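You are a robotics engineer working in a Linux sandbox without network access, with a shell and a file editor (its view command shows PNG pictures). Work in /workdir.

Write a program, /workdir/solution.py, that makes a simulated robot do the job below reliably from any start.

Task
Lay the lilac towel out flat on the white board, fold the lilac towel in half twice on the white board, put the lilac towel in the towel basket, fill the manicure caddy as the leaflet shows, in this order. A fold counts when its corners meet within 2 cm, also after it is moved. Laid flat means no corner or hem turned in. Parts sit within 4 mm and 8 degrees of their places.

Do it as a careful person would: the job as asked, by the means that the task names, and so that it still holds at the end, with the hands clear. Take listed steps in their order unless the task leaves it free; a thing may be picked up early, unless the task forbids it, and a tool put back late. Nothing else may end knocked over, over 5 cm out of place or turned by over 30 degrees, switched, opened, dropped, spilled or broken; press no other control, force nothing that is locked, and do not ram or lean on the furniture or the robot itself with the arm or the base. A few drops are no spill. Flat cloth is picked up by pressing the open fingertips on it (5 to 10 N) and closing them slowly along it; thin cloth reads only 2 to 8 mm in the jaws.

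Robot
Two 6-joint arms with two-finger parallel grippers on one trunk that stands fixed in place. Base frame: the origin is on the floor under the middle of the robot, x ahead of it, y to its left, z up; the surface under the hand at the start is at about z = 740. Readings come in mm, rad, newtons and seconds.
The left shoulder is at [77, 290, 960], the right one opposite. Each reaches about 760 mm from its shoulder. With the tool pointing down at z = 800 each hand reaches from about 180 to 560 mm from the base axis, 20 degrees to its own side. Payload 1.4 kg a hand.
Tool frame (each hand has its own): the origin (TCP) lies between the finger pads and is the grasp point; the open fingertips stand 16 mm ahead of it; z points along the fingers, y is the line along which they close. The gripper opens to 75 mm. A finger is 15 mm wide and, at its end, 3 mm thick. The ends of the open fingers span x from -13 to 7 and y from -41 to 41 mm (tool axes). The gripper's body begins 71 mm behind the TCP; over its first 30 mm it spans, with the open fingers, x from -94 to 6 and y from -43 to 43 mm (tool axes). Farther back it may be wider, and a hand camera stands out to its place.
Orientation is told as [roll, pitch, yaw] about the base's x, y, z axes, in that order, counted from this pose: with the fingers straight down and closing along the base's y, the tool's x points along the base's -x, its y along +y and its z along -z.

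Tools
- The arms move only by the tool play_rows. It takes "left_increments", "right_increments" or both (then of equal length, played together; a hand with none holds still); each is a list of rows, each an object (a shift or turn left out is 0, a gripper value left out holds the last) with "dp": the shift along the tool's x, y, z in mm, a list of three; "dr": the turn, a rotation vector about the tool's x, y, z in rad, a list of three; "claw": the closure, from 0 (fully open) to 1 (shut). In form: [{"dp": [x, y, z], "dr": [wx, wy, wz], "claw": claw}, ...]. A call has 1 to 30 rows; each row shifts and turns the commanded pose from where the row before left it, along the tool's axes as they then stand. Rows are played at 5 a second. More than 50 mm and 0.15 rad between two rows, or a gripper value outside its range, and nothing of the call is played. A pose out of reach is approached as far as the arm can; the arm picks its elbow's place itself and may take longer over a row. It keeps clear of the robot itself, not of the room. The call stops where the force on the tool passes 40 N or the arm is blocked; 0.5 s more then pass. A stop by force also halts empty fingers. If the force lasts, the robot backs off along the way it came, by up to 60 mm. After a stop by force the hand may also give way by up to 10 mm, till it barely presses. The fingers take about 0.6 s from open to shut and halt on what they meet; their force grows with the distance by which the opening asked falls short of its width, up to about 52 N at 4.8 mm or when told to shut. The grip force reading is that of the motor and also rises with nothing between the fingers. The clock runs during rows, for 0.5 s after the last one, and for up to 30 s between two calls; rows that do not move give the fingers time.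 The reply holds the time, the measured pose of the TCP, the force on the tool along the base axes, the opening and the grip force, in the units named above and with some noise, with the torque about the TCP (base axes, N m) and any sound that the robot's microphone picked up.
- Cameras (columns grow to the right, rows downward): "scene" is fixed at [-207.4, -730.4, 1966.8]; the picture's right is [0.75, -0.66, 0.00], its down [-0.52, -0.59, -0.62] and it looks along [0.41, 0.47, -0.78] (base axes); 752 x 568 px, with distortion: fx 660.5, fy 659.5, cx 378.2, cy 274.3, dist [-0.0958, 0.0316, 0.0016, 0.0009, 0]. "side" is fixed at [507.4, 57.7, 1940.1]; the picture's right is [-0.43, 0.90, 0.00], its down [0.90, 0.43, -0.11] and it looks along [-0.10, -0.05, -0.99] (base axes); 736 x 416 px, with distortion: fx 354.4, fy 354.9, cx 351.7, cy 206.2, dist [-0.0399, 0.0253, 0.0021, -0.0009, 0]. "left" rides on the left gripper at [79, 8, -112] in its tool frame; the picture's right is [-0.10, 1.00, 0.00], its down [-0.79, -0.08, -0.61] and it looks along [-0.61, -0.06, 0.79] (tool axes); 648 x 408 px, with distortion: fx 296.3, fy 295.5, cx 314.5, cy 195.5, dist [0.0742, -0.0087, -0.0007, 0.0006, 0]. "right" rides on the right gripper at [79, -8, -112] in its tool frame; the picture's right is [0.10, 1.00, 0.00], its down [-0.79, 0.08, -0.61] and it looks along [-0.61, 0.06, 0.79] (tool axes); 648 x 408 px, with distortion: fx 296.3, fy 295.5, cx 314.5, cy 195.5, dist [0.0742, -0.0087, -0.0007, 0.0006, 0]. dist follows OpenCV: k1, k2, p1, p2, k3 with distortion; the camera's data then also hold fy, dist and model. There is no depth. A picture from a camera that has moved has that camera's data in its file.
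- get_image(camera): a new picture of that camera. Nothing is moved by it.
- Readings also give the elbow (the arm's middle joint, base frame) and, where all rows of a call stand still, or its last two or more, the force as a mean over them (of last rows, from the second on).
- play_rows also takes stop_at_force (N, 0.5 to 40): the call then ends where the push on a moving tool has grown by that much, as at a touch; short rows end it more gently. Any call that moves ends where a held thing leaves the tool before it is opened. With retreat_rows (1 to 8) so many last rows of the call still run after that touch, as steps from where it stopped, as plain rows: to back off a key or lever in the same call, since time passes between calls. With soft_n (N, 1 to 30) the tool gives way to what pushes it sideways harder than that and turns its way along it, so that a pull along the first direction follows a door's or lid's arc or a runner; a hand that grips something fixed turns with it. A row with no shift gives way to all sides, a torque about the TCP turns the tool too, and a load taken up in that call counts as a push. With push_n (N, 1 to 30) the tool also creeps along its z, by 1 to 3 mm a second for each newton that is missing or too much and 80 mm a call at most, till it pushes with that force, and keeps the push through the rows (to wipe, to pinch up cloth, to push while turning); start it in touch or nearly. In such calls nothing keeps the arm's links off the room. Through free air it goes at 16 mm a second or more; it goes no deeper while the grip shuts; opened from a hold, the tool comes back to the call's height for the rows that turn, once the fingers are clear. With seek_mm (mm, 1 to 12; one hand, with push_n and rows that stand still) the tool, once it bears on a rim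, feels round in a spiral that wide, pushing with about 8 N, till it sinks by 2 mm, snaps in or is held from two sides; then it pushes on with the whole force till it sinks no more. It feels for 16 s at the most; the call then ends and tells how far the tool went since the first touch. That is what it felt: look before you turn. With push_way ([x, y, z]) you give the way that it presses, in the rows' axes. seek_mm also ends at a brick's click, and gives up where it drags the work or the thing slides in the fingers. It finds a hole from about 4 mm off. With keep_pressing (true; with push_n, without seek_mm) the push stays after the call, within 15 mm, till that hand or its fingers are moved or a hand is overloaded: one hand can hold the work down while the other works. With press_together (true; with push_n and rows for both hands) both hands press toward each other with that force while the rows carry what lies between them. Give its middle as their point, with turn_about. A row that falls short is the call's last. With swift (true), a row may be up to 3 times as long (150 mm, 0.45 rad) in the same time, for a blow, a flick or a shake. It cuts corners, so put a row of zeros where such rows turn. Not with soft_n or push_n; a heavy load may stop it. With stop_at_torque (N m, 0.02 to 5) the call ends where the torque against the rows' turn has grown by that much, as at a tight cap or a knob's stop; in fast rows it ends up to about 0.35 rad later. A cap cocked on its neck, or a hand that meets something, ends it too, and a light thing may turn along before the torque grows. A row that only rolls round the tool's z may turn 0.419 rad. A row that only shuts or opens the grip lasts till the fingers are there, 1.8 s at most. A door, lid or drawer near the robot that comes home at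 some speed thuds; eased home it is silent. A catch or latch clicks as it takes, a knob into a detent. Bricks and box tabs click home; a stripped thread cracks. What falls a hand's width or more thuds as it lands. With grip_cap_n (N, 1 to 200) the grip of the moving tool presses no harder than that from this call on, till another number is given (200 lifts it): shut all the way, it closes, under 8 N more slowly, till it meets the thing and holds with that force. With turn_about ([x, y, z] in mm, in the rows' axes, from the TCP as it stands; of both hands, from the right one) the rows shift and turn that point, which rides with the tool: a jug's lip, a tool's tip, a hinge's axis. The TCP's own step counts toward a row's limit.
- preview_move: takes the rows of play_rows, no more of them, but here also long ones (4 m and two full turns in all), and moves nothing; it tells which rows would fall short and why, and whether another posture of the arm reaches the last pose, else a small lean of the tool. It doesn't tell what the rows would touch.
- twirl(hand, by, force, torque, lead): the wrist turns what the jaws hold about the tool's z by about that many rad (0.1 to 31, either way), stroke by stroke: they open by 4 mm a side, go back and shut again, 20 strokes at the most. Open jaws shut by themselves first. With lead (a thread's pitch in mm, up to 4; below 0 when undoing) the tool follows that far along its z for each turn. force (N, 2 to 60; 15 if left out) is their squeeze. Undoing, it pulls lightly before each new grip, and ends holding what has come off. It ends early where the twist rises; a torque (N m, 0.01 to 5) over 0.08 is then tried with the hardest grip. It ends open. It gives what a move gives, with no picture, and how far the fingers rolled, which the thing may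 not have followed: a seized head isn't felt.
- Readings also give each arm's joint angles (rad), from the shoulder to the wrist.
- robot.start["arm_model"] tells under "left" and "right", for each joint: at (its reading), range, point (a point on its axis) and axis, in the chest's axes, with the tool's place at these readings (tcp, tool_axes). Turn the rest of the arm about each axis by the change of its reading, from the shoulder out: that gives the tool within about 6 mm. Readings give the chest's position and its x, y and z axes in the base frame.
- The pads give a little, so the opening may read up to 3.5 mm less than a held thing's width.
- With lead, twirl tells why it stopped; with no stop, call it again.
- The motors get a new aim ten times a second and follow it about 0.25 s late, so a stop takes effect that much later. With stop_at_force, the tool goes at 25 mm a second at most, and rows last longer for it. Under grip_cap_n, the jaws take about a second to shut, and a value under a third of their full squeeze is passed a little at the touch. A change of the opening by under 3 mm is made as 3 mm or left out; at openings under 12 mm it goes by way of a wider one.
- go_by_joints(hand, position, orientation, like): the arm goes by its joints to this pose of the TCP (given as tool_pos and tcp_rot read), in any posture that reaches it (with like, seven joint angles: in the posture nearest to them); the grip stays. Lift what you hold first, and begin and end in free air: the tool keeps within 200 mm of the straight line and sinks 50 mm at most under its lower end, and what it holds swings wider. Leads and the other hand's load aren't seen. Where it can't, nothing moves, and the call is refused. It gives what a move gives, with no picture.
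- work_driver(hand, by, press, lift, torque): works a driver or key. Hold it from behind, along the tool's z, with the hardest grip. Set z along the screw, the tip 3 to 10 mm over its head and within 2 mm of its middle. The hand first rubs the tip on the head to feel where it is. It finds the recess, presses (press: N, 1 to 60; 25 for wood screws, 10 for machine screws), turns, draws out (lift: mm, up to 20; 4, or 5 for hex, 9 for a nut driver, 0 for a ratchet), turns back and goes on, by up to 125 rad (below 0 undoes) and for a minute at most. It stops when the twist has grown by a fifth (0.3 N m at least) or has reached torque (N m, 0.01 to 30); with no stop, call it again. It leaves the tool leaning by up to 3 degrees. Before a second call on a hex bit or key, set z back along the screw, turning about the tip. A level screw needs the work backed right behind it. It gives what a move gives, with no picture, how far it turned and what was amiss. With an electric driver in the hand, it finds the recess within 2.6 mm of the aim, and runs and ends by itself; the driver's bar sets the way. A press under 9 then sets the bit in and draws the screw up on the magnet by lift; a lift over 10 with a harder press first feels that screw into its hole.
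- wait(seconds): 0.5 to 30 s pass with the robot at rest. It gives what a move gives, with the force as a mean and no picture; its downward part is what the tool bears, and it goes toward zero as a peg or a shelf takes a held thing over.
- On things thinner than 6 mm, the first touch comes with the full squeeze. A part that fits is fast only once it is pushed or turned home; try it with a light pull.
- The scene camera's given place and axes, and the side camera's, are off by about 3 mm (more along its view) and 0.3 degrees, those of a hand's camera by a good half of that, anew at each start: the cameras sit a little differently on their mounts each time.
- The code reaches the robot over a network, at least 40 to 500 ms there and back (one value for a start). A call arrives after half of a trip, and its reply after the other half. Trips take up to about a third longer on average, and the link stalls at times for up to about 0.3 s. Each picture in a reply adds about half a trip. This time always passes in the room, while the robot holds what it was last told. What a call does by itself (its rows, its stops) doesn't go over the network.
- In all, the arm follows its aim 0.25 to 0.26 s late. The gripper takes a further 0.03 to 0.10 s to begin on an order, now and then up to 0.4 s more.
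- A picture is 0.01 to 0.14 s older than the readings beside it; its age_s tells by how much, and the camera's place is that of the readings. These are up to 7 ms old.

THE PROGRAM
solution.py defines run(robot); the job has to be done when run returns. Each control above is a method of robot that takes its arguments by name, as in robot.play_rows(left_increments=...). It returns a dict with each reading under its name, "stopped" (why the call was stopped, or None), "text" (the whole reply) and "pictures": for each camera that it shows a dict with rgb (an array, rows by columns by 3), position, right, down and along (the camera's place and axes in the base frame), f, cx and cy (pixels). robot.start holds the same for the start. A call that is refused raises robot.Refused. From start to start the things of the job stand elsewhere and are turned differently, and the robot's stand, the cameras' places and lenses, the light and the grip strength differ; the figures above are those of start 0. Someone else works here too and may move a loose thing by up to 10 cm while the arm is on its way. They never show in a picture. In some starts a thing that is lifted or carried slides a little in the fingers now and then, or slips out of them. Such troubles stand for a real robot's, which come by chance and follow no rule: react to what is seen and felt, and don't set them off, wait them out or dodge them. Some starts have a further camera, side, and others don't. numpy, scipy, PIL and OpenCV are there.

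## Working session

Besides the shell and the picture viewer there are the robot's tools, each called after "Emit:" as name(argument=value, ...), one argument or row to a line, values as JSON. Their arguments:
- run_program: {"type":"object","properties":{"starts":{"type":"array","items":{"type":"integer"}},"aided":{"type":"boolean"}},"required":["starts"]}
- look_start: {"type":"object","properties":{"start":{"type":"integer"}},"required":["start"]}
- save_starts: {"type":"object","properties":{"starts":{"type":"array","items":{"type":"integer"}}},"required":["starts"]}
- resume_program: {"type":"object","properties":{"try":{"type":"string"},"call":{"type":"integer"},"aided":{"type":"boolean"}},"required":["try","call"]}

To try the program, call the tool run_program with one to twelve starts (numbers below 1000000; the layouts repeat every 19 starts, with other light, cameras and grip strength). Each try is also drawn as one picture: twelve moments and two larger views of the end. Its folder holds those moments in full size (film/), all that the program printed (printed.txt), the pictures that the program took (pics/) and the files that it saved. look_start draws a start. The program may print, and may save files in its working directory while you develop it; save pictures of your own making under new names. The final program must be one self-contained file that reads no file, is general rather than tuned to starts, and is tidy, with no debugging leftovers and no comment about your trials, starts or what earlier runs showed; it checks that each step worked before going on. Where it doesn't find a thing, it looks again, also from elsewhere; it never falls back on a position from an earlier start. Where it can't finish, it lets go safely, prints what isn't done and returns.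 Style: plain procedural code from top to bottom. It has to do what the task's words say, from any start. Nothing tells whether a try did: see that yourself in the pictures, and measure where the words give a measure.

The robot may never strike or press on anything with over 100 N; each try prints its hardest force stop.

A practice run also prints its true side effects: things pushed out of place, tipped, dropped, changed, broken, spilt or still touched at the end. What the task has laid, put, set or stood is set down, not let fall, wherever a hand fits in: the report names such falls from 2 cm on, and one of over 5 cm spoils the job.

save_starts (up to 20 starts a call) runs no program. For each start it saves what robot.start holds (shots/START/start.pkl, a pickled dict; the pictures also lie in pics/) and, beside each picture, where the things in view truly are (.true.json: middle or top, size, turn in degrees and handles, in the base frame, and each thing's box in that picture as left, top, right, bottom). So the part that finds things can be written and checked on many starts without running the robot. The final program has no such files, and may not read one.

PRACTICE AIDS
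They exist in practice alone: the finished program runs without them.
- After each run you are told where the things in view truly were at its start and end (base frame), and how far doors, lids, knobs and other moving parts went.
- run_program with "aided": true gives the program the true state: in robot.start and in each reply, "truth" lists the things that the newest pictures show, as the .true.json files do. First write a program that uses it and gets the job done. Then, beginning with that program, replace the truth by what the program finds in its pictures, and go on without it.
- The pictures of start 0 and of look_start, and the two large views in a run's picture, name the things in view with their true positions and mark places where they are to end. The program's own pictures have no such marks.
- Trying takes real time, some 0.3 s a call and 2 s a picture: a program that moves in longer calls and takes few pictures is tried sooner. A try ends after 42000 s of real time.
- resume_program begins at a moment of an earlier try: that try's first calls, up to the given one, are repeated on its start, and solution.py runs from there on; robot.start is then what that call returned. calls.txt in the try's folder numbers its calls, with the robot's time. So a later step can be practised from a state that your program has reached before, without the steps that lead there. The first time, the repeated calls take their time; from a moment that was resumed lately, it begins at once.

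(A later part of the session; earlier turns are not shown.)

```bash
cd /workdir; cat src/50_outline.py src/90_run.py dev/rig.py dev/mk.sh dev/build.py
```

```text
# ---------------------------------------------------------------- seeing the towel

TOWEL_LONG, TOWEL_SHORT = 366.0, 274.0
CLOTH_Z = 748.0
CELL = 2.0


def lilac(colours):
    """About zero on white, grey and wood, high on the towel."""
    return np.log((colours[..., 0] + 1) * (colours[..., 2] + 1) / (colours[..., 1] + 1) ** 2)


def towel_map(st, view, z=CLOTH_Z, middle=None):
    """The towel as this view shows it on a level about the board: its mask, what is in sight, and its shading."""
    board = pose_of(st, "board")
    middle = board[:2] if middle is None else middle
    grid = level_grid(middle - (320, 380), middle + (320, 380), CELL, z)
    pixels = project(view, grid)
    colours = sample(view.soft, pixels)
    seen = in_sight(view, pixels) & (unit(view.place - grid)[..., 2] > 0.35)
    score = cv2.GaussianBlur(lilac(colours), (0, 0), 0.7)
    near = seen & (np.abs(grid[..., :2] - middle) < BOARD_SIZE / 2 + 40).all(-1) & (warmth(colours) < 0.47)
    mask = np.zeros(seen.shape, bool)
    if (score[near] > 0.2).sum() > 200:
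        cloth = np.median(score[near & (score > 0.16)])
        labels, count = ndimage.label(ndimage.binary_opening(seen & (score > cloth - 0.17) & (warmth(colours) < 0.45), iterations=1))
        sizes = ndimage.sum(near, labels, np.arange(1, count + 1))
        mask = ndimage.binary_fill_holes(np.isin(labels, 1 + np.flatnonzero(sizes > 0.2 * sizes.max())))
    return SimpleNamespace(grid=grid[..., :2], mask=mask, seen=seen, shade=np.log(colours.sum(-1) + 1), view=view,
                           area=mask.sum() * CELL ** 2)


def read_map(towel, layer, points):
    return sample(layer, ((np.asarray(points)[..., :2] - towel.grid[0, 0]) / CELL)[..., ::-1])


def outline(towel):
    """Points 2 mm apart round the towel, counterclockwise, and which of them are true edge, not the end of sight."""
    fine = cv2.resize(cv2.GaussianBlur(towel.mask.astype(np.float32), (0, 0), 0.6), None, fx=2, fy=2) > 0.4
    contours = cv2.findContours(fine.astype(np.uint8), cv2.RETR_EXTERNAL, cv2.CHAIN_APPROX_NONE)[0]
    if not contours:
        return np.zeros((0, 2)), np.zeros(0, bool)
    points = towel.grid[0, 0] + (max(contours, key=len)[:, 0, ::-1] - 0.5) * CELL / 2
    points = ndimage.gaussian_filter1d(points, 1.5, axis=0, mode="wrap")
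    if cv2.contourArea(points.astype(np.float32), True) < 0:
        points = points[::-1]
    run = np.r_[0, np.cumsum(norm(np.diff(points, axis=0)))]
    points = np.stack([np.interp(np.arange(0, run[-1], 2.0), run, column) for column in points.T], -1)
    return points, read_map(towel, ndimage.binary_erosion(towel.seen, iterations=2), points) > 0.9


def fit_line(points):
    middle = points.mean(0)
    way = np.linalg.svd(points - middle, full_matrices=False)[2][0]
    return middle, way * np.sign(way @ (points[-1] - points[0]))


def cross(a, b):
    return a[..., 0] * b[..., 1] - a[..., 1] * b[..., 0]


def towel_corners(towel):
    """The outline's corners: place, the ways and straight lengths of the two sides, and how like a hem's corner each is."""
    points, real = outline(towel)
    if len(points) < 80:
        return []
    ahead, behind = np.roll(points, -13, 0) - points, np.roll(points, 13, 0) - points
    angle = (bearing(behind) - bearing(ahead)) % (2 * np.pi)
    corners = []
    for index in np.flatnonzero((angle == ndimage.minimum_filter1d(angle, 19, mode="wrap")) & (angle < 2.35) & real):
        lines, lengths = [], []
        for sense in (1, -1):
            chosen = (index + sense * np.arange(4, min(200, len(points) // 2))) % len(points)
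            side, count = points[chosen], 12
            while count < len(side) and real[chosen[count]]:
                middle, way = fit_line(side[:count + 1])
                if np.abs(cross(side[:count + 1] - middle, way)).max() > 2.2 + 0.022 * count:
                    break
                count += 3
            lines.append((fit_line(side[:min(count, 28)]), fit_line(side[:count])[1]))
            lengths.append(2.0 * count + 6 if real[chosen[:9]].all() else 0.0)
        ((a, a_way), a_far), ((b, b_way), b_far) = lines
        place = a + a_way * cross(b - a, b_way) / (cross(a_way, b_way) + 1e-9)
        blunt = norm(points - place).min()
        if blunt > 14:
            place = points[index]
        opening = (bearing(b_way) - bearing(a_way)) % (2 * np.pi)
        inside = place + np.arange(7, 46, 2.0)[:, None, None] * a_way + np.arange(7, 46, 2.0)[None, :, None] * b_way
        rough = np.percentile(norm(np.stack(np.gradient(read_map(towel, towel.shade, inside), 2.0), -1)), 95)
        flaws = ((opening - np.pi / 2) / 0.2) ** 2 + (max(blunt - 3, 0) / 4) ** 2 + (max(rough - 0.004, 0) / 0.008) ** 2
        flaws += sum((max(75 - length, 0) / 35) ** 2 for length in lengths)
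        corners.append(SimpleNamespace(place=place, sides=np.array([a_far, b_far]), lengths=np.array(lengths), opening=opening,
                                       inward=unit(a_way + b_way), like=1 / (1 + flaws), rough=rough, blunt=blunt))
    return corners
def start_state(robot):
    start = robot.start
    st = SimpleNamespace(robot=robot, reply=start, camera={}, aim={}, seen_at={}, adrift={hand: False for hand in HANDS})
    st.belief = np.zeros(52)
    st.doubt = np.diag(np.r_[ARM_SIGMA, ARM_SIGMA, [100.0, 100.0, 1.0] * 2] ** 2)
    for hand in HANDS:
        place, axes = read_pose(start, hand)
        view = raw_view(hand, start["pictures"][hand] if hand in start.get("pictures", {})
                        else robot.get_image(camera=hand)["pictures"][hand])
        view.place, view.axes = axes.T @ (view.place - place), axes.T @ view.axes
        st.camera[hand] = view
        st.aim[hand] = st.seen_at[hand] = joints_for(hand, place, axes)
    return st




# ======== experiment rig (development only)
import os, pickle, time, copy, traceback
np.set_printoptions(precision=1, suppress=True, linewidth=200)
RUN = int(os.path.basename(os.getcwd()).split('_')[0]) if os.path.basename(os.getcwd())[0].isdigit() else int(os.environ.get('RUN', 0))
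START = int(os.getcwd().split('_start')[-1].split('_')[0]) if '_start' in os.getcwd() else 0


class Logged:
    def __init__(self, robot):
        self.robot, self.start, self.Refused, self.log, self.st, self.truth, self.tag = robot, robot.start, robot.Refused, [], None, robot.start.get('truth'), ''
        self.known = {}
        self.t0 = time.time()
        self.note(robot.start)

    def note(self, r):
        for t in r.get('truth') or []:
            if 'centre' in t: self.known[t['name']] = t

    def __getattr__(self, name):
        def call(**kw):
            r = getattr(self.robot, name)(**kw)
            self.note(r)
            keep = {k: v for k, v in r.items() if k not in ('pictures', 'truth')}
            keep['pictures'] = {c: {k: v for k, v in p.items() if k != 'rgb'} for c, p in (r.get('pictures') or {}).items()}
            self.log.append(dict(n=len(self.log) + 1, call=name, kw=kw, tag=self.tag, r=keep, real=time.time() - self.t0, truth=dict(self.known),
                                 aim=dict(self.st.aim) if self.st else None, belief=self.st.belief.copy() if self.st else None,
                                 doubt=self.st.doubt.astype(np.float32) if self.st and name == 'get_image' else None,
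                                 seen_at=dict(self.st.seen_at) if self.st else None))
            if r.get('stopped') or 'out of reach' in r.get('text', ''):
                say("   !! call", len(self.log), self.tag, r.get('stopped'), [l for l in r['text'].split(chr(10)) if 'reach' in l])
            return r
        return call

    def save(self):
        pickle.dump(self.log, open('log.pkl', 'wb'))


def mine(st, p):
    """A true place in my frame (by the board)."""
    b = st.robot.known['white board']
    p = np.asarray(p, float)
    return placed(pose_of(st, 'board'), at_height(local_to(np.array([*b['centre'][:2], np.radians(b['yaw'] + 90)]), p), p[..., 2]))


def own_corners(st):
    return mine(st, st.robot.known['lilac towel']['own_corners'])


def tell(st, tag, hands=()):
    st.robot.tag = tag
    t = st.robot.known.get('lilac towel', {})
    s = '%s #%d t=%.0f real=%.0f open=%s' % (tag, len(st.robot.log), st.reply['t'], time.time() - st.robot.t0, t.get('lies_open'))
    for h in hands:
        p, R = pose_now(st, h)
        s += ' | %s %s w=%.1f F=%s' % (h[0], p, st.reply[h + '_grip_width'], st.reply[h + '_force'])
        if t:
            c = (own_corners(st) - p) @ R
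            k = norm(c).argmin()
            s += ' corner%d in tool %s' % (k, c[k])
    say(s)


def resumed(robot):
    """The state that an earlier try had at the call from which this one goes on."""
    import glob
    here = robot.start
    for d in sorted(glob.glob('/workdir/runs/*_start%d' % START) + glob.glob('/workdir/runs/*_start%d_*' % START), reverse=True):
        if not os.path.exists(d + '/log.pkl') or os.path.samefile(d, '.'): continue
        L = pickle.load(open(d + '/log.pkl', 'rb'))
        for i, l in enumerate(L):
            r = l['r']
            if 't' in r and abs(r['t'] - here['t']) < 0.6 and all(norm(np.subtract(r[h + '_tool_pos'], here[h + '_tool_pos'])) < 1.5 for h in HANDS):
                say('resumed from', d, l['n'], r['t'], here['t'])
                first = pickle.load(open(d + '/start.pkl', 'rb'))
                st = start_state(SimpleNamespace(start=first))
                shots = [e for e in L if e['doubt'] is not None]
                st.doubt = ([e for e in shots if e['n'] > l['n']] or shots[-1:])[0]['doubt'].astype(float)
                st.robot, st.reply, st.belief, st.aim, st.seen_at = robot, here, l['belief'].copy(), dict(l['aim']), dict(l['seen_at'])
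                robot.known = {**l['truth'], **robot.known}
                return st, first
    raise SystemExit('no such moment')


def experiment(robot, body):
    robot = Logged(robot)
    if robot.start['t'] > 0.5:
        st, first = resumed(robot)
    else:
        st, first = start_state(robot), robot.start
    robot.st = st
    pickle.dump({k: ({c: {**p, 'rgb': np.zeros(p['rgb'].shape, np.uint8)} for c, p in v.items() if c in HANDS} if k == 'pictures' else v) for k, v in first.items()}, open('start.pkl', 'wb'))
    try:
        body(st)
    except Exception:
        traceback.print_exc(file=__import__('sys').stdout)
    finally:
        robot.save()


def say(*a):
    with open('res.txt', 'a') as f: print(*a, file=f)
print_ = print

#!/bin/bash
# mk.sh experiment.py : solution.py = src + rig + experiment
cd /workdir; cat dev/rig.py "$@" > /tmp/extra.py; python3 dev/build.py /tmp/extra.py; python3 -m py_compile solution.py
import glob,sys
def source(upto='99'):
    return ''.join(open(f).read() for f in sorted(glob.glob('/workdir/src/*.py')) if f.split('/')[-1][:2]<=upto)
if __name__=='__main__':
    s=source(sys.argv[2] if len(sys.argv)>2 else '99')
    open('/workdir/dev/core.py','w').write(s)
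    if len(sys.argv)>1:
        open('/workdir/solution.py','w').write(s+(open(sys.argv[1]).read() if sys.argv[1]!='-' else ''))
```

```bash
cd /workdir; cat dev/e2.py dev/e3.py
```

```text
def board_points(st):
    return placed(pose_of(st,'board'),level_grid((-200,-240),(201,241),80,745).reshape(-1,3))
def survey(st, hands):
    views=[]
    for h in hands:
        swing_to(st,{h:viewpoint(st,h,board_points(st),round_the_board(st))},round_the_board(st),{h:0.0})
        views.append(look_at_board(st,h))
        park(st,[h])
    return views
def level_pose(st,h,spot,closing,width,spins=(0.0,),like=None):
    spin,side,pitch=[g.ravel() for g in np.meshgrid(np.array(spins),[-1,1],np.arange(-6,22)*0.05)]
    axes=tool_axes(bearing(closing)+spin+side*np.pi/2,pitch)
    cost=np.abs(pitch-0.35)+1.5*np.abs(spin)
    if like is not None: cost=cost+3*(axes[:,:,1]@like[:,1]<0)
    return least_costly(st,h,at_height(spot,BOARD_Z),axes,cost,round_the_board(st),width,0.07)
def pinch(st,poses,widths,force=7.0,rows=8,pics=False):
    things=round_the_board(st)
    above={h:leaning(st,h,p+R@FINGERTIP+75*UP,R,things,widths[h]) for h,(p,R) in poses.items()}
    swing_to(st,above,things,widths)
    for h in poses: look_at_board(st,h)
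    near={h:(p+14*UP,R) for h,(p,R) in poses.items()}
    go(st,{h:[near[h]] for h in poses},18); e0={h:pose_now(st,h)[0]-near[h][0] for h in poses}
    settle(st,near,2.5,2); say('  near',e0,{h:pose_now(st,h)[0]-near[h][0] for h in poses})
    go(st,{h:[(p+3*UP,R)] for h,(p,R) in poses.items()},8)
    shift_aims(st,{h:pressing(h,joints_to_read(st,h,p+2*UP,R),-(force[h] if isinstance(force,dict) else force)*UP) for h,(p,R) in poses.items()},rows=3)
    say('  pressed',{h:(pose_now(st,h)[0]-poses[h][0],st.reply[h+'_force'][2]) for h in poses})
    if pics:
        for h in poses: look(st,h)
    set_jaws(st,{h:0.0 for h in poses},rows)
def release(st,hands,back,width=35.0):
    things=round_the_board(st)
    set_jaws(st,{h:width for h in hands},2)
    way={}
    for h in hands:
        p,R=pose_now(st,h); way[h]=[(p+22*UP+np.r_[back[h],0]*14,R),leaning(st,h,tip_now(st,h)+90*UP+np.r_[back[h],0]*20,R,things)]
    go(st,way,25)
def one_hand(st):
    h='right'; B=pose_of(st,'board'); things=round_the_board(st)
    for attempt in range(3):
        c=own_corners(st)[1]; d=heading(np.radians(22)+B[2])
        pinch(st,{h:level_pose(st,h,c[:2]+18*d,heading(bearing(d)+np.pi/2),60)[1]},{h:60.0})
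        p,R=pose_now(st,h); ok=go(st,{h:[(p+30*UP,R),(p+100*UP,R)]},25); tell(st,'lift1',[h])
        if ok and st.reply[h+'_grip_width']>0.8: break
    a,b=placed(B,[-100,-150,0]),placed(B,[70,160,0])
    way=[leaning(st,h,at_height(a+(b-a)*s,z),R,things) for s,z in ((0,1155),(0.1,1075),(0.5,915),(0.85,790),(1,757))]
    go(st,{h:way[:1]},40); go(st,{h:way[1:]},30); tell(st,'laid1',[h])
    release(st,[h],{h:unit((b-a)[:2])*0}); park(st,[h])
def two_hands(st,pair,away):
    B=pose_of(st,'board'); things=round_the_board(st); C=own_corners(st)
    i,j=sorted(pair,key=lambda n:-C[n][1]); tips={'left':C[i],'right':C[j]}
    centre=mine(st,st.robot.known['lilac towel']['centre']); poses={}; inward={}
    for h in HANDS:
        e=unit((tips[OTHER[h]]-tips[h])[:2]); n=np.array([-e[1],e[0]]); n*=np.sign(n@(centre-tips[h])[:2])
        d=unit(e+n) if tips[h][2]<750.5 else unit((centre-tips[h])[:2]); inward[h]=d
        best=(np.inf,None)
        for phi,depth in ((90,18),(68,19),(112,19),(45,24),(135,24),(0,20)):
            e2=heading(bearing(d)+np.radians(phi)); spot=tips[h][:2]+depth*d+(e2*np.sign(e2@d)*5 if phi in(45,135) else 0)
            c,P=level_pose(st,h,spot,e2,60); c+=abs(phi-90)/150
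            if c<best[0]: best=(c,P,phi)
        poses[h]=best[1]; say('  pinch',h,best[2],best[0])
    pinch(st,poses,{h:60.0 for h in HANDS})
    now={h:pose_now(st,h) for h in HANDS}; span=tip_now(st,'left')-tip_now(st,'right'); half=norm(span)/2
    ok=go(st,{h:[(p+25*UP,R),leaning(st,h,tip_now(st,h)+100*UP,R,things)] for h,(p,R) in now.items()},25); tell(st,'lift2',HANDS)
    if not ok or min(st.reply[h+'_grip_width'] for h in HANDS)<0.8:
        go(st,{h:[(p+15*UP,R)] for h,(p,R) in now.items()},25); release(st,HANDS,{h:np.zeros(2) for h in HANDS}); park(st,HANDS); return False
    spin=turn(2,wrap(B[2]+np.pi/2-bearing(span))); axes={h:spin@now[h][1] for h in HANDS}
    xc=np.clip((450-B[0])*0.35,-25,25); sg=-1 if away else 1
    def at(x,z,half): return {h:leaning(st,h,placed(B,[xc+sg*x,SIDE[h]*half,z]),axes[h],things) for h in HANDS}
    def path(*pts): 
        ps=[at(*p) for p in pts]; return {h:[p[h] for p in ps] for h in HANDS}
    go(st,path((60,1075,half-10)),35); tell(st,'hang',HANDS)
    for k in range(6):
        want=at(60,1075,half+8*k); go(st,{h:[want[h]] for h in HANDS},10)
        say('  stretch',round(2*(half+8*k)),round(norm(tip_now(st,'left')-tip_now(st,'right')),1),st.reply['left_force'],st.reply['right_force'],[st.reply[h+'_grip_width'] for h in HANDS])
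        if 2*(half+8*k)-norm(tip_now(st,'left')-tip_now(st,'right'))>14: break
    half=norm(tip_now(st,'left')-tip_now(st,'right'))/2+1; say(own_corners(st).round().tolist()); look(st,'scene')
    go(st,path((150,1050,half)),30)
    go(st,path((135,1005,half),(30,915,half),(-75,810,half),(-115,768,half)),25)
    end={h:level_pose(st,h,placed(B,[xc-sg*130,SIDE[h]*half,0]),axes[h][:,1],35,np.arange(-10,11)*0.1,axes[h])[1] for h in HANDS}
    go(st,{h:[(end[h][0]+6*UP,end[h][1])] for h in HANDS},12); tell(st,'laid2',HANDS)
    release(st,HANDS,{h:-sg*heading(B[2]) for h in HANDS}); park(st,HANDS); return True
def flat(st):
    C=own_corners(st); s=norm(C-np.roll(C,1,0))
    return st.robot.known['lilac towel']['lies_open']>0.93 and s.min()>265 and np.sort(s)[2]>345
def flat_test(st,rng,far):
    B=pose_of(st,'board'); things=round_the_board(st); C=own_corners(st); L=local_to(B,C); poses={}; widths={}; force={}; info={}; inward={}
    for h in HANDS:
        n=np.argmax(L@[1 if far else -1,SIDE[h]]); e1,e2=unit((C[(n+1)%4]-C[n])[:2]),unit((C[n-1]-C[n])[:2]); d=unit(e1+e2)
        for _ in range(40):
            phi=rng.choice([0,22,45,45,68,90,90,112,135,135,158]); D=rng.choice([14,22,30]); w=rng.choice([48.,60.,74.]); m=rng.choice([9,9,9,-6]); F=rng.choice([4.,7.,10.])
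            e=heading(bearing(d)+np.radians(phi)); e*=np.sign(e@d+1e-6); s=np.arange(-80,80,0.5)
            pts=D*d+s[:,None]*e; on=s[(pts@e1>0)&(pts@e2>0)]
            mid=min(on[0]-m+w/2,(on[0]+on[-1])/2)
            c,P=level_pose(st,h,C[n][:2]+D*d+mid*e,e,w)
            if c<0.9: break
        else: continue
        poses[h]=P; widths[h]=w; force[h]=F; inward[h]=d
        info[h]=dict(n=int(n),far=far,phi=int(phi),D=int(D),w=float(w),m=int(m),F=float(F),chord=float(on[-1]-on[0]),pitch=round(float(np.arcsin(-P[1][2,0])),2),facing=round(float(-P[1][:2,0]@d),2),z0=float(C[n][2]),c0=C[n])
    if not poses: return
    pinch(st,poses,widths,force,pics=True); now={h:pose_now(st,h) for h in poses}
    ok=go(st,{h:[(p+25*UP+np.r_[inward[h],0]*3,R),leaning(st,h,tip_now(st,h)+75*UP+np.r_[inward[h],0]*25,R,things)] for h,(p,R) in now.items()},20)
    for h in poses:
        p,R=pose_now(st,h); c=(own_corners(st)[info[h]['n']]-p)@R; info[h].update(stop=st.reply['stopped'] is not None and h in st.reply['stopped'],grip=st.reply[h+'_grip_width'],held=c.round().tolist(),pic=len(st.robot.log)); look(st,h)
    goal={}
    for h,(p,R) in now.items():
        goal[h]=(at_height(info[h]['c0'][:2]+8*inward[h],BOARD_Z+5)-R@FINGERTIP,R)
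    go(st,{h:[(p+22*UP+np.r_[inward[h],0]*5,R),(p,R)] for h,(p,R) in goal.items()},15)
    release(st,list(poses),{h:-inward[h] for h in poses})
    for h in poses:
        c=own_corners(st)[info[h]['n']]-info[h].pop('c0'); info[h].update(back=[round(float(c[:2]@inward[h])),round(float(norm(c[:2]))),round(float(c[2]))],open=st.robot.known['lilac towel']['lies_open']); say('TEST',h,info[h])
def body(st):
    robot=st.robot; rng=np.random.default_rng(START)
    views=[make_view(st,n,p) for n,p in robot.start['pictures'].items()]
    if not find_board(st,views):
        b=robot.known['white board']; set_pose(st,'board',[*b['centre'][:2],np.radians(b['yaw']+90)],10)
    for v in views:
        if v.name in HANDS: register(st,v,'board',board_edges,(28,12,5,3),40)
    park(st,HANDS); survey(st,HANDS); tell(st,'surveyed')
    one_hand(st); survey(st,HANDS); tell(st,'state'); say(own_corners(st).round().tolist()); robot.save()
    for k in range(3):
        C=own_corners(st); pair=(0,1)
        if k and norm(C[2]-C[3])>340 and (norm(C[0]-C[1])<340 or C[2][0]+C[3][0]<C[0][0]+C[1][0]): pair=(2,3)
        two_hands(st,pair,away=START%2 if k==0 else C[list(pair),0].mean()>C[:,0].mean())
        survey(st,HANDS); tell(st,'state'); say(own_corners(st).round().tolist()); robot.save()
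        if flat(st): break
    else: return
    for k in range(6):
        flat_test(st,rng,k%2); robot.save()
        if st.robot.known['lilac towel']['lies_open']<0.85: break
    park(st,HANDS); survey(st,['right'])
def run(robot): experiment(robot,body)

def board_points(st):
    return placed(pose_of(st,'board'),level_grid((-200,-240),(201,241),80,745).reshape(-1,3))
def survey(st, hands, points=None):
    views=[]
    for h in hands:
        swing_to(st,{h:viewpoint(st,h,board_points(st) if points is None else points,round_the_board(st))},round_the_board(st),{h:0.0})
        views.append(look_at_board(st,h))
        park(st,[h])
    return views
def show(st,tag,hands=()):
    B=pose_of(st,'board'); C=own_corners(st); st.robot.tag=tag
    say(tag,'#%d t=%.0f'%(len(st.robot.log),st.reply['t']),np.c_[local_to(B,C),C[:,2]-745].round().astype(int).tolist(),
        *['%s%s w%.1f'%(h[0],np.r_[local_to(B,tip_now(st,h)),tip_now(st,h)[2]-745].round().astype(int).tolist(),st.reply[h+'_grip_width']) for h in hands],
        {k:v for k,v in st.robot.known['lilac towel'].items() if k not in('name','centre','corners','own_corners','box')})
def level_pose(st,h,spot,closing,width,spins=(0.0,),best_pitch=0.25):
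    spin,side,pitch=[g.ravel() for g in np.meshgrid(np.array(spins),[-1,1],np.arange(-6,22)*0.05)]
    axes=tool_axes(bearing(closing)+spin+side*np.pi/2,pitch)
    return least_costly(st,h,at_height(spot,BOARD_Z),axes,np.abs(pitch-best_pitch)+1.5*np.abs(spin),round_the_board(st),width,0.07)
def edge_plan(st,h,edge,inward,depth,margin=7,thick=3.0,sweep=1.0,best_pitch=0.15):
    """outer finger on the board beyond edge, inner finger depth inside"""
    width=depth+margin; mid=edge+inward*(depth-margin)/2
    R=level_pose(st,h,mid,inward,width,best_pitch=best_pitch)[1][1]
    R=rot_of(np.cross(np.r_[inward,0],UP)*thick/width)@R
    end=mid+inward*sweep*(width/2-3)
    return SimpleNamespace(start=tip_pose(at_height(mid,BOARD_Z+thick/2),R),end=tip_pose(at_height(end,BOARD_Z+thick),R),width=width)
def straddle_plan(st,h,corner,d,depth,width):
    R=level_pose(st,h,corner+d*depth,heading(bearing(d)+np.pi/2),width)[1][1]
    P=tip_pose(at_height(corner+d*depth,BOARD_Z),R)
    return SimpleNamespace(start=P,end=P,width=width)
def pinch(st,plans,force=7.0,rows=8,high=14):
    things=round_the_board(st); widths={h:p.width for h,p in plans.items()}; poses={h:p.start for h,p in plans.items()}
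    swing_to(st,{h:leaning(st,h,p+R@FINGERTIP+(60+high)*UP,R,things,widths[h]) for h,(p,R) in poses.items()},things,widths)
    for h in poses: look_at_board(st,h)
    near={h:(p+high*UP,R) for h,(p,R) in poses.items()}
    go(st,{h:[near[h]] for h in poses},18); settle(st,near,2.5,1)
    go(st,{h:[(p+3*UP,R)] for h,(p,R) in poses.items()},8)
    push=lambda h,P: pressing(h,joints_to_read(st,h,P[0]+1*UP,P[1]),-force*UP)
    shift_aims(st,{h:push(h,P) for h,P in poses.items()},rows=3); show(st,' pressed',plans)
    play(st,{h:np.linspace(st.aim[h],push(h,p.end),rows+1)[1:] for h,p in plans.items()},{h:np.linspace(p.width,0,rows+1)[1:] for h,p in plans.items()}); show(st,' pinched',plans)
def carry_over(st,targets,apex,height,lean=0.0):
    things=round_the_board(st); way={}
    for h,t in targets.items():
        a=tip_now(st,h); R=pose_now(st,h)[1]; b=at_height(t,BOARD_Z+height); ax=np.cross(UP,unit((b-a)*[1,1,0]))
        way[h]=[leaning(st,h,a+(b-a)*s+apex*z*UP,rot_of(ax*lean*s)@R,things) for s,z in ((0.04,0.15),(0.25,0.68),(0.5,1),(0.8,0.55),(0.97,0.12),(1,0))]
    ok=go(st,{h:w[:3] for h,w in way.items()},14); show(st,' apex',targets)
    for h in targets: look(st,h)
    ok=go(st,{h:w[3:] for h,w in way.items()},12); settle(st,{h:w[-1] for h,w in way.items()},3,1); show(st,' over',targets)
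    for h in targets: look(st,h)
def let_go(st,outward,width,steps):
    things=round_the_board(st)
    set_jaws(st,{h:width for h in outward},3); show(st,' opened',outward)
    for h in outward: look(st,h)
    go(st,{h:[leaning(st,h,tip_now(st,h)+np.r_[o*f,u],pose_now(st,h)[1],things,width) for f,u in steps] for h,o in outward.items()},14); show(st,' clear',outward)
    for h in outward: look(st,h)
def sorted_corners(st):
    C=own_corners(st); L=local_to(pose_of(st,'board'),C)
    return {(far,h):int(np.argmax(L@[1 if far else -1,SIDE[h]])) for far in(0,1) for h in HANDS}
def body(st):
    V=[dict(kind='edge',d=55,m=7,out=((0,20),(45,40),(60,80)),w=40),dict(kind='straddle',D=16,W=50,out=((0,30),(0,80)),w=30),dict(kind='edge',d=36,m=7,out=((0,30),(0,80)),w=40)][RUN%3]; say(V)
    n=sorted_corners(st); C=own_corners(st)[:,:2]; plans={}; targets={}; outward={}
    for h in HANDS:
        a,b=C[n[0,h]],C[n[1,h]]; v=unit(b-a); u=unit(C[n[0,OTHER[h]]]-a); u2=unit(C[n[1,OTHER[h]]]-b); outward[h]=v
        if V['kind']=='edge': plans[h]=edge_plan(st,h,a+u*20,v,V['d'],V['m']); targets[h]=b+u2*20-v*V['d']
        else: plans[h]=straddle_plan(st,h,a,unit(u+v),V['D'],V['W']); targets[h]=b+unit(u2-v)*V['D']
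    show(st,'flat'); pinch(st,plans)
    carry_over(st,targets,0.8*norm(targets['left']-tip_now(st,'left')[:2])/2,16)
    let_go(st,outward,V['w'],V['out']); park(st,HANDS); survey(st,HANDS); show(st,'FOLD1')
    C=own_corners(st); say('  errors',[(C[n[0,h]]-C[n[1,h]]).round().tolist() for h in HANDS]); st.robot.save()
    C=C[:,:2]; v=unit(outward['left']+outward['right']); u=unit(C[n[1,'left']]-C[n[1,'right']])
    ends={h:(C[n[0,h]]+C[n[1,h]])/2 for h in HANDS}; gap=abs((C[n[0,'right']]-C[n[1,'right']])@u)/2
    h='right'; d=55; inset=55
    pinch(st,{h:edge_plan(st,h,ends['right']-v*inset,u,d,7+gap,6.0,best_pitch=0.3)},9.0,high=25)
    t=ends['left']-v*inset-u*d
    carry_over(st,{h:t},0.8*norm(t-tip_now(st,h)[:2])/2,30)
    let_go(st,{h:u},45,((0,20),(45,40),(60,80))); park(st,[h]); survey(st,HANDS); show(st,'FOLD2')
def run(robot): experiment(robot,body)
```

```bash
cd /workdir; cat dev/e4.py dev/fake.py dev/load.py dev/states.py dev/mont.py
```

```text
def board_points(st):
    return placed(pose_of(st,'board'),level_grid((-200,-240),(201,241),80,745).reshape(-1,3))
def survey(st, hands, points=None):
    views=[]
    for h in hands:
        swing_to(st,{h:viewpoint(st,h,board_points(st) if points is None else points,round_the_board(st))},round_the_board(st),{h:0.0})
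        views.append(look_at_board(st,h))
        park(st,[h])
    return views
def show(st,tag,hands=()):
    B=pose_of(st,'board'); C=own_corners(st); st.robot.tag=tag
    say(tag,'#%d t=%.0f'%(len(st.robot.log),st.reply['t']),np.c_[local_to(B,C),C[:,2]-745].round().astype(int).tolist(),
        *['%s%s w%.1f'%(h[0],np.r_[local_to(B,tip_now(st,h)),tip_now(st,h)[2]-745].round().astype(int).tolist(),st.reply[h+'_grip_width']) for h in hands],
        {k:v for k,v in st.robot.known['lilac towel'].items() if k not in('name','centre','corners','own_corners','box')})
def level_pose(st,h,spot,closing,width,spins=(0.0,),best_pitch=0.25):
    spin,side,pitch=[g.ravel() for g in np.meshgrid(np.array(spins),[-1,1],np.arange(-6,22)*0.05)]
    axes=tool_axes(bearing(closing)+spin+side*np.pi/2,pitch)
    return least_costly(st,h,at_height(spot,BOARD_Z),axes,np.abs(pitch-best_pitch)+1.5*np.abs(spin),round_the_board(st),width,0.07)
def edge_plan(st,h,edge,inward,depth,margin=7,thick=3.0,sweep=1.0,best_pitch=0.15):
    """outer finger on the board beyond edge, inner finger depth inside"""
    width=depth+margin; mid=edge+inward*(depth-margin)/2
    R=level_pose(st,h,mid,inward,width,best_pitch=best_pitch)[1][1]
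    R=rot_of(np.cross(np.r_[inward,0],UP)*thick/width)@R
    end=mid+inward*sweep*(width/2-3)
    return SimpleNamespace(start=tip_pose(at_height(mid,BOARD_Z+thick/2),R),end=tip_pose(at_height(end,BOARD_Z+thick),R),width=width)
def straddle_plan(st,h,corner,d,depth,width):
    R=level_pose(st,h,corner+d*depth,heading(bearing(d)+np.pi/2),width)[1][1]
    P=tip_pose(at_height(corner+d*depth,BOARD_Z),R)
    return SimpleNamespace(start=P,end=P,width=width)
def pinch(st,plans,force=7.0,rows=8,high=14):
    things=round_the_board(st); widths={h:p.width for h,p in plans.items()}; poses={h:p.start for h,p in plans.items()}
    swing_to(st,{h:leaning(st,h,p+R@FINGERTIP+(60+high)*UP,R,things,widths[h]) for h,(p,R) in poses.items()},things,widths)
    for h in poses: look_at_board(st,h)
    near={h:(p+high*UP,R) for h,(p,R) in poses.items()}
    go(st,{h:[near[h]] for h in poses},18); settle(st,near,2.5,1)
    go(st,{h:[(p+3*UP,R)] for h,(p,R) in poses.items()},8)
    push=lambda h,P: pressing(h,joints_to_read(st,h,P[0]+1*UP,P[1]),-force*UP)
    shift_aims(st,{h:push(h,P) for h,P in poses.items()},rows=3); show(st,' pressed',plans)
    play(st,{h:np.linspace(st.aim[h],push(h,p.end),rows+1)[1:] for h,p in plans.items()},{h:np.linspace(p.width,0,rows+1)[1:] for h,p in plans.items()}); show(st,' pinched',plans)
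def carry_over(st,targets,apex,height,lean=0.0):
    things=round_the_board(st); way={}
    for h,t in targets.items():
        a=tip_now(st,h); R=pose_now(st,h)[1]; b=at_height(t,BOARD_Z+height); ax=np.cross(UP,unit((b-a)*[1,1,0]))
        way[h]=[leaning(st,h,a+(b-a)*s+apex*z*UP,rot_of(ax*lean*s)@R,things) for s,z in ((0.04,0.15),(0.25,0.68),(0.5,1),(0.8,0.55),(0.97,0.12),(1,0))]
    ok=go(st,{h:w[:3] for h,w in way.items()},14); show(st,' apex',targets)
    for h in targets: look(st,h)
    ok=go(st,{h:w[3:] for h,w in way.items()},12); settle(st,{h:w[-1] for h,w in way.items()},3,1); show(st,' over',targets)
    for h in targets: look(st,h)
def let_go(st,outward,width,steps):
    things=round_the_board(st)
    set_jaws(st,{h:width for h in outward},3); show(st,' opened',outward)
    for h in outward: look(st,h)
    go(st,{h:[leaning(st,h,tip_now(st,h)+np.r_[o*f,u],pose_now(st,h)[1],things,width) for f,u in steps] for h,o in outward.items()},14); show(st,' clear',outward)
    for h in outward: look(st,h)
def sorted_corners(st):
    C=own_corners(st); L=local_to(pose_of(st,'board'),C)
    return {(far,h):int(np.argmax(L@[1 if far else -1,SIDE[h]])) for far in(0,1) for h in HANDS}

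def stack_frame(st):
    t=st.robot.known['lilac towel']; C=own_corners(st)[:,:2].mean(0); K=mine(st,np.array(t['corners']))[:,:2]
    n=norm(K-C).argmin(); a,b=K[(n+1)%4]-K[n],K[n-1]-K[n]
    if norm(a)<norm(b): a,b=b,a
    return K[n],a,b
def spread(st):
    C=own_corners(st)[:,:2]; say('  spread',norm(C[:,None]-C).max().round(1),(C-C.mean(0)).round().tolist())
def move_stack(st,edge,inward,length,depth,goal,way,thick,floor=BOARD_Z):
    h='right'; things=round_the_board(st)
    pinch(st,{h:edge_plan(st,h,edge,inward,depth,8,thick,best_pitch=0.3)},10.0,high=45)
    a=tip_now(st,h); R=pose_now(st,h)[1]; L=length-depth; i3=np.r_[inward,0]
    go(st,{h:[leaning(st,h,a+i3*f+u*UP,R,things) for f,u in ((0,15),(0.3*L,0.7*L),(0.7*L,L+70))]},16); show(st,' hang',[h]); spread(st); look(st,'scene'); look(st,h)
    R=turn(2,wrap(bearing(way)-bearing(inward)))@R; w3=np.r_[way,0]; end=at_height(goal,floor+24)+w3*(depth-length/2)
    P=[leaning(st,h,end+w3*f+u*UP,R,things) for f,u in ((L-5,L+45),(L-10,L-5),(0.62*L,0.72*L),(0.2*L,0.3*L),(0,0))]
    go(st,{h:P[:1]},25); go(st,{h:P[1:]},12); show(st,' laid',[h]); spread(st)
    let_go(st,{h:-way},45,((0,25),(0,80))); spread(st); park(st,[h]); survey(st,[h]); show(st,'MOVED')
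def probe(st):
    rng=np.random.default_rng(0); out=[]
    for h in HANDS:
        swing_to(st,{h:(np.array([400.,170*SIDE[h],900]),tool_axes(0,0.1))},[],{h:40.})
        p0,R0=chain(h,st.aim[h])[:2]
        while len(out)<(250 if h=='left' else 500):
            tip=np.array([rng.uniform(200,330),rng.uniform(-60,300)*SIDE[h],rng.choice([745,760,820,900,1000,1080])]); R=tool_axes(rng.uniform(-2.2,1.0)*SIDE[h],rng.uniform(-0.3,0.6))@turn(0,rng.normal(0,0.1))
            p=tip-R@FINGERTIP; q=joints_for(h,p,R)
            if joint_room(q)<0.05 or clearance(p,R,40.,[])<-25 or clearance(p,R,40.,[])>90: continue
            r=st.robot.robot.preview_move(**{h+'_increments':[dict(dp=(R0.T@(p-p0)).tolist(),dr=vec_of(R0.T@R).tolist())]})
            out.append((h,q,r['text']))
        park(st,[h])
    pickle.dump(out,open('probe.pkl','wb'))
def body(st):
    B=pose_of(st,'board'); spread(st); show(st,'begin')
    K,a,b=stack_frame(st); say(K,a,b); 
    if RUN%2:
        move_stack(st,K+a+b/2,-unit(a),norm(a),42,B[:2]+[-10,-20],heading(B[2]),12)
        K,a,b=stack_frame(st); say(K,a,b); probe(st)
    else:
        k=mine(st,st.robot.known['towel basket']['centre'])
        move_stack(st,K+b*0.4,unit(a),norm(a),50,k[:2],heading(0),12)
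        c=mine(st,st.robot.known['manicure caddy']['centre']); pts=at_height(c[:2]+rectangle((150,200)),766); seen=[]
        for dist in (230,230,230,330):
            P=viewpoint(st,'left',pts,round_the_board(st),distance=dist,unlike=seen); swing_to(st,{'left':P},round_the_board(st),{'left':0.}); seen.append(look_at_board(st,'left').place)
        park(st,['left'])
def run(robot): experiment(robot,body)
# kinematic stand-in robot to catch coding errors: python3 dev/fake.py START
import sys,pickle,os,json,importlib.util,numpy as np
sys.path.insert(0,'/workdir/dev')
k=int(sys.argv[1]); os.makedirs(f'/tmp/fake_start{k}',exist_ok=True); os.chdir(f'/tmp/fake_start{k}')
spec=importlib.util.spec_from_file_location('sol','/workdir/solution.py'); S=importlib.util.module_from_spec(spec); spec.loader.exec_module(S)
class Fake:
    class Refused(Exception): pass
    def __init__(s):
        s.start=pickle.load(open(f'/workdir/shots/{k}/start.pkl','rb')); T={}
        for c in ('side','scene','left','right'):
            for t in json.load(open(f'/workdir/shots/{k}/pics/000_{c}.true.json'))['things']:
                if 'centre' in t: T[t['name']]=t
        if os.environ.get('FLAT'):
            b=T['white board']['centre']; T['lilac towel'].update(lies_open=1.0,centre=[b[0],b[1],748],own_corners=[[b[0]+x,b[1]+y,748] for x,y in ((-140,180),(-140,-180),(140,-180),(140,180))])
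        s.start['truth']=list(T.values()); s.r={a:b for a,b in s.start.items() if a!='pictures'}; s.r['stopped']=None; s.r['text']=''
        s.pose={h:S.read_pose(s.start,h) for h in S.HANDS}; s.seat={}
        for h in S.HANDS:
            v=S.raw_view(h,s.start['pictures'][h]); p,R=s.pose[h]; s.seat[h]=(R.T@(v.place-p),R.T@v.axes)
    def play_rows(s,left_increments=None,right_increments=None,**kw):
        s.r=dict(s.r)
        for h,rows in (('left',left_increments),('right',right_increments)):
            if not rows: continue
            assert len(rows)<=30
            p,R=s.pose[h]
            for row in rows:
                assert S.norm(row.get('dp',[0,0,0]))<=50 and S.norm(row.get('dr',[0,0,0]))<=0.15,row
                p=p+R@row.get('dp',[0,0,0]); R=R@S.rot_of(row.get('dr',[0,0,0]))
                if 'claw' in row: s.r[h+'_grip_width']=max(2,75*(1-row['claw']))
            s.pose[h]=(p,R); s.r[h+'_tool_pos']=p.tolist(); s.r[h+'_tcp_rot']=S.Rotation.from_matrix(R@S.tool_axes(0,0).T).as_euler('xyz').tolist(); n=len(rows)
        s.r['t']+=n*0.2+0.7
        return s.r
    def preview_move(s,**k): return dict(text='')
    def go_by_joints(s,**k): return s.r
    def wait(s,seconds): return s.r
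    def get_image(s,camera):
        P=dict(s.start['pictures'][camera])
        if camera in S.HANDS:
            p,R=s.pose[camera]; A=R@s.seat[camera][1]; P.update(position=p+R@s.seat[camera][0],right=A[:,0],down=A[:,1],along=A[:,2],rgb=P['rgb']*0)
        return dict(pictures={camera:P},stopped=None,text='')
_ss=S.start_state
def ss(r):
    st=_ss(r)
    if os.environ.get('NOBOARD') and hasattr(r,'known'):
        b=r.known['white board']; S.set_pose(st,'board',[*b['centre'][:2],np.radians(b['yaw']+90)],10)
    return st
S.start_state=ss
if os.path.exists('res.txt'): os.remove('res.txt')
S.run(Fake())
# rebuild views from a try's log
import sys,pickle,glob,json,os; sys.path.insert(0,'/workdir/dev')
from core import *
from mont import mont
np.set_printoptions(precision=1,suppress=True,linewidth=200)
class Try:
    def __init__(s,d):
        s.d=d; s.L=pickle.load(open(d+'/log.pkl','rb')); k=int(d.rstrip('/').split('_start')[-1]); s.k=k
        pics={c:s.picture('%s/pics/000_%s.png'%(d,c)) for c in ('left','right','scene','side') if os.path.exists('%s/pics/000_%s.png'%(d,c))}
        if os.path.exists(d+'/start.pkl'): start=pickle.load(open(d+'/start.pkl','rb'))
        else: start=pickle.load(open(f'/workdir/shots/{k}/start.pkl','rb'))
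        s.start=start; s.st=start_state(SimpleNamespace(start=start))
        files=sorted(glob.glob(d+'/pics/*.png'),key=lambda f:int(os.path.basename(f).split('_')[0])); files=[f for f in files if not os.path.basename(f).startswith('000')]
        s.shots=[i for i,l in enumerate(s.L) if l['call']=='get_image']
        s.file=dict(zip(s.shots,files))
    def picture(s,f):
        p=json.load(open(f[:-4]+'.json')); p['rgb']=cv2.imread(f)[:,:,::-1].copy(); return p
    def view(s,i):
        """view of log entry i, with the calibration as it was after that picture"""
        l=s.L[i]; st=s.st; nxt=s.L[min(i+1,len(s.L)-1)]
        st.reply=[e['r'] for e in s.L[:i] if 't' in e['r']][-1] if any('t' in e['r'] for e in s.L[:i]) else s.start
        st.belief=nxt['belief'].copy(); st.seen_at=dict(nxt['seen_at']); st.doubt=l['doubt'].astype(float); st.aim=dict(l['aim'])
        c=l['kw']['camera']; p=dict(l['r']['pictures'][c]); p['rgb']=cv2.imread(s.file[i])[:,:,::-1].copy()
        v=make_view(st,c,p)
        if i==len(s.L)-1 and c in HANDS: v=register(st,v,'board',board_edges,(28,12,5,3),40) or v
        return v
    def mine(s,i,p):
        b=s.L[i]['truth']['white board']; p=np.asarray(p,float)
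        return placed(pose_of(s.st,'board'),at_height(local_to(np.array([*b['centre'][:2],np.radians(b['yaw']+90)]),p),p[...,2]))
    def corners(s,i): return s.mine(i,s.L[i]['truth']['lilac towel']['own_corners'])
def ortho(v,B,z=748,step=1.0,half=(240,280)):
    g=level_grid(B[:2]-half,B[:2]+half,step,z); px=project(v,g)
    im=sample(v.rgb,px)[...,::-1]*(0.5+0.5*in_sight(v,px))[...,None]
    return np.ascontiguousarray(im[::-1,::-1]).astype(np.uint8), (lambda p: np.stack([g[-1,-1,1]-np.asarray(p)[...,1],g[-1,-1,0]-np.asarray(p)[...,0]],-1)/step)
from load import *
run=sys.argv[1]; ims=[]; n=int(sys.argv[2]) if len(sys.argv)>2 else 4
for d in sorted(glob.glob(f'/workdir/runs/{run}_start*'),key=lambda d:int(d.split('start')[-1])):
    T=Try(d); row=[]
    for i in T.shots:
        l=T.L[i]
        if l['kw']['camera']=='right' and [e['r'] for e in T.L[:i] if 't' in e['r']][-1]['right_grip_width']<0.5 and l['r']['pictures']['right']['position'][2]>1030 and l['tag']!='':
            v=T.view(i); im,to=ortho(v,pose_of(T.st,'board'),step=2.0)
            for m,p in enumerate(T.corners(i)): u=tuple(np.int32(to(p))); cv2.circle(im,u,2,(0,200,0),1); cv2.putText(im,str(m),u,0,0.4,(0,120,0),1)
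            cv2.putText(im,'%d #%d'%(T.k,i+1),(3,14),0,0.5,(0,0,200),1); row.append(im)
    ims+=(row+[np.zeros((10,10,3),np.uint8)]*n)[:n]
mont(ims,'/workdir/v/m1.png',2*n,240,206)
import cv2, numpy as np, sys
def mont(files,out,cols=3,w=660,h=500):
    ims=[]
    for f in files:
        im=cv2.imread(f) if isinstance(f,str) else f
        s=min(w/im.shape[1],h/im.shape[0])
        im=cv2.resize(im,None,fx=s,fy=s,interpolation=cv2.INTER_AREA if s<1 else cv2.INTER_CUBIC)
        c=np.zeros((h,w,3),np.uint8); c[:im.shape[0],:im.shape[1]]=im
        if isinstance(f,str): cv2.putText(c,f[-30:],(4,14),0,0.45,(0,255,255),1)
        ims.append(c)
    while len(ims)%cols: ims.append(np.zeros((h,w,3),np.uint8))
    cv2.imwrite(out,np.vstack([np.hstack(ims[i:i+cols]) for i in range(0,len(ims),cols)]))
if __name__=='__main__':
    mont(sys.argv[5:],sys.argv[1],int(sys.argv[2]),int(sys.argv[3]),int(sys.argv[4]))
```

View /workdir/start0/pics/000_scene.png

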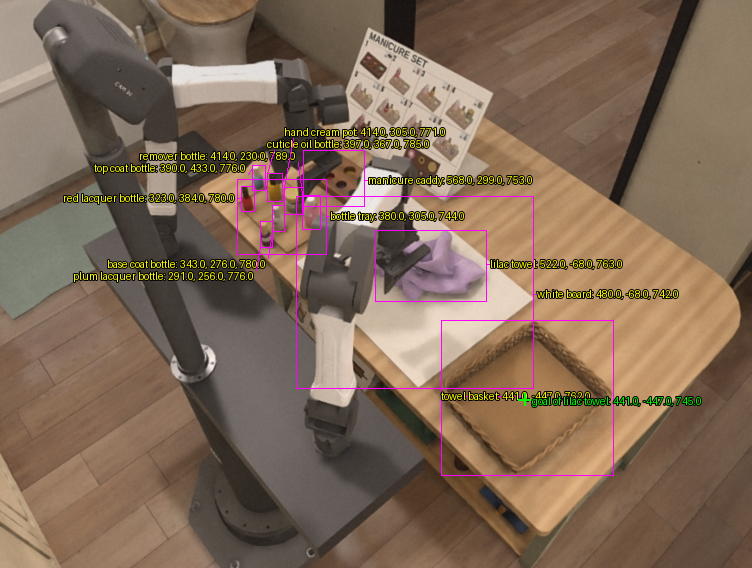

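```bash
cd /workdir; ls runs/010_start14/pics/*.png; cat runs/010_start14/res.txt | tail -20; python3 - <<'E'
import json
for t in json.load(open('shots/14/pics/000_scene.true.json'))['things']: print(t)
E
```

```text
runs/010_start14/pics/136_right.png
runs/010_start14/pics/145_scene.png
runs/010_start14/pics/146_right.png
runs/010_start14/pics/152_right.png
runs/010_start14/pics/154_right.png
runs/010_start14/pics/157_right.png
runs/010_start14/pics/161_left.png
runs/010_start14/pics/163_left.png
runs/010_start14/pics/165_left.png
runs/010_start14/pics/168_left.png
resumed from /workdir/runs/008_start14 50 207.9 207.9
  spread 22.4 [[-1.0, 9.0], [5.0, -6.0], [-7.0, 9.0], [3.0, -12.0]]
begin #0 t=208 [[110, 180, 18], [116, 166, 10], [104, 180, 3], [115, 160, 20]] {'top_z': 786.0, 'lies_open': 0.26}
[587.  114.5] [  -5.7 -184. ] [-130.     2.2]
 pressed #6 t=222 [[108, 179, 15], [117, 165, 9], [104, 179, 3], [113, 160, 20]] r[44, 137, 15] w57.3 {'top_z': 786.0, 'lies_open': 0.26}
 pinched #7 t=224 [[111, 179, 13], [119, 164, 9], [107, 178, 3], [107, 172, 20]] r[40, 140, 1] w3.6 {'top_z': 788.0, 'lies_open': 0.24}
 hang #8 t=230 [[-47, 115, 103], [116, 163, 13], [104, 178, 3], [79, 92, 182]] r[41, 45, 199] w3.6 {'top_z': 967.0, 'lies_open': 0.22}
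  spread 169.8 [[-111.0, -16.0], [54.0, 23.0], [43.0, 38.0], [14.0, -46.0]]
 laid #13 t=243 [[-89, -273, 3], [105, -154, 11], [89, -143, 3], [-42, -247, 3]] r[-48, -224, 28] w3.5 {'top_z': 802.0, 'lies_open': 0.26}
  spread 227.7 [[-109.0, -62.0], [92.0, 45.0], [77.0, 56.0], [-60.0, -39.0]]
 opened #14 t=245 [[-89, -273, 3], [104, -152, 11], [88, -141, 3], [-44, -246, 3]] r[-44, -229, 30] w44.6 {'top_z': 801.0, 'lies_open': 0.27}
 clear #16 t=248 [[-89, -274, 3], [104, -153, 11], [88, -142, 3], [-44, -248, 3]] r[-47, -233, 109] w45.0 {'top_z': 801.0, 'lies_open': 0.26}
  spread 227.7 [[-108.0, -63.0], [92.0, 46.0], [77.0, 57.0], [-61.0, -40.0]]
MOVED #21 t=256 [[-89, -274, 3], [104, -153, 11], [88, -142, 3], [-44, -248, 3]] {'top_z': 801.0, 'lies_open': 0.26}
{'name': 'lilac towel', 'centre': [518.0, -62.0, 763.0], 'corners': [[606.0, -169.0, 760.0], [612.0, -22.0, 778.0], [434.0, 29.0, 751.0], [428.0, -104.0, 748.0]], 'top_z': 805.0, 'own_corners': [[449.0, 23.0, 748.0], [428.0, -104.0, 748.0], [590.0, -109.0, 748.0], [536.0, 24.0, 748.0]], 'lies_open': 0.32, 'box': [386, 266, 482, 325]}
{'name': 'white board', 'top': [475.0, -59.0, 744.0], 'size': [440.0, 360.0], 'yaw': -93.0}
{'name': 'towel basket', 'top': [450.0, -435.0, 745.0], 'size': [208.0, 248.0], 'yaw': -90.0}
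{'name': 'manicure caddy', 'centre': [555.0, 358.0, 753.0], 'size': [184.0, 112.0, 26.0], 'yaw': 83.0, 'tilt': 0, 'foot_top_z': [740.0, 766.0], 'box': [325, 175, 383, 231]}
{'name': 'base coat bottle', 'centre': [359.0, 400.0, 780.0], 'size': [27.0, 27.0, 72.0], 'yaw': -40.0, 'tilt': 0, 'foot_top_z': [744.0, 816.0], 'box': [288, 206, 297, 228]}
{'name': 'red lacquer bottle', 'centre': [291.0, 231.0, 776.0], 'size': [27.0, 27.0, 72.0], 'yaw': -41.0, 'tilt': 0, 'foot_top_z': [740.0, 812.0], 'box': [298, 254, 308, 274]}
{'name': 'plum lacquer bottle', 'centre': [343.0, 219.0, 780.0], 'size': [27.0, 27.0, 72.0], 'yaw': -90.0, 'tilt': 0, 'foot_top_z': [744.0, 816.0], 'box': [316, 247, 326, 268]}
{'name': 'top coat bottle', 'centre': [449.0, 432.0, 776.0], 'size': [27.0, 27.0, 72.0], 'yaw': 43.0, 'tilt': 0, 'foot_top_z': [740.0, 812.0], 'box': [308, 188, 317, 208]}
{'name': 'remover bottle', 'centre': [342.0, 301.0, 789.0], 'size': [40.0, 40.0, 90.0], 'yaw': -53.0, 'tilt': 0, 'foot_top_z': [744.0, 834.0], 'box': [297, 224, 313, 252]}
{'name': 'cuticle oil bottle', 'centre': [414.0, 380.0, 785.0], 'size': [32.0, 32.0, 82.0], 'yaw': -90.0, 'tilt': 0, 'foot_top_z': [744.0, 826.0], 'box': [306, 199, 317, 224]}
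{'name': 'hand cream pot', 'centre': [414.0, 305.0, 771.0], 'size': [46.0, 46.0, 54.0], 'yaw': -90.0, 'tilt': 0, 'foot_top_z': [744.0, 798.0], 'box': [317, 217, 333, 241]}
{'name': 'white board', 'centre': [475.0, -59.0, 742.0], 'size': [440.0, 360.0, 5.0], 'yaw': -93.0, 'tilt': 0, 'foot_top_z': [740.0, 745.0], 'box': [321, 230, 521, 398]}
{'name': 'bottle tray', 'centre': [380.0, 305.0, 744.0], 'size': [225.0, 150.0, 8.0], 'yaw': -90.0, 'tilt': 0, 'foot_top_z': [740.0, 748.0], 'box': [276, 208, 357, 276]}
{'name': 'towel basket', 'centre': [450.0, -435.0, 762.0], 'size': [240.0, 280.0, 44.0], 'yaw': -90.0, 'tilt': 0, 'foot_top_z': [740.0, 784.0], 'box': [434, 344, 579, 473]}
```

```bash
cd /workdir; f=$(ls runs/010_start14/pics/*left.png | tail -4); python3 dev/mont.py v/m1.png 2 972 612 $f
```

```text
(no output)
```

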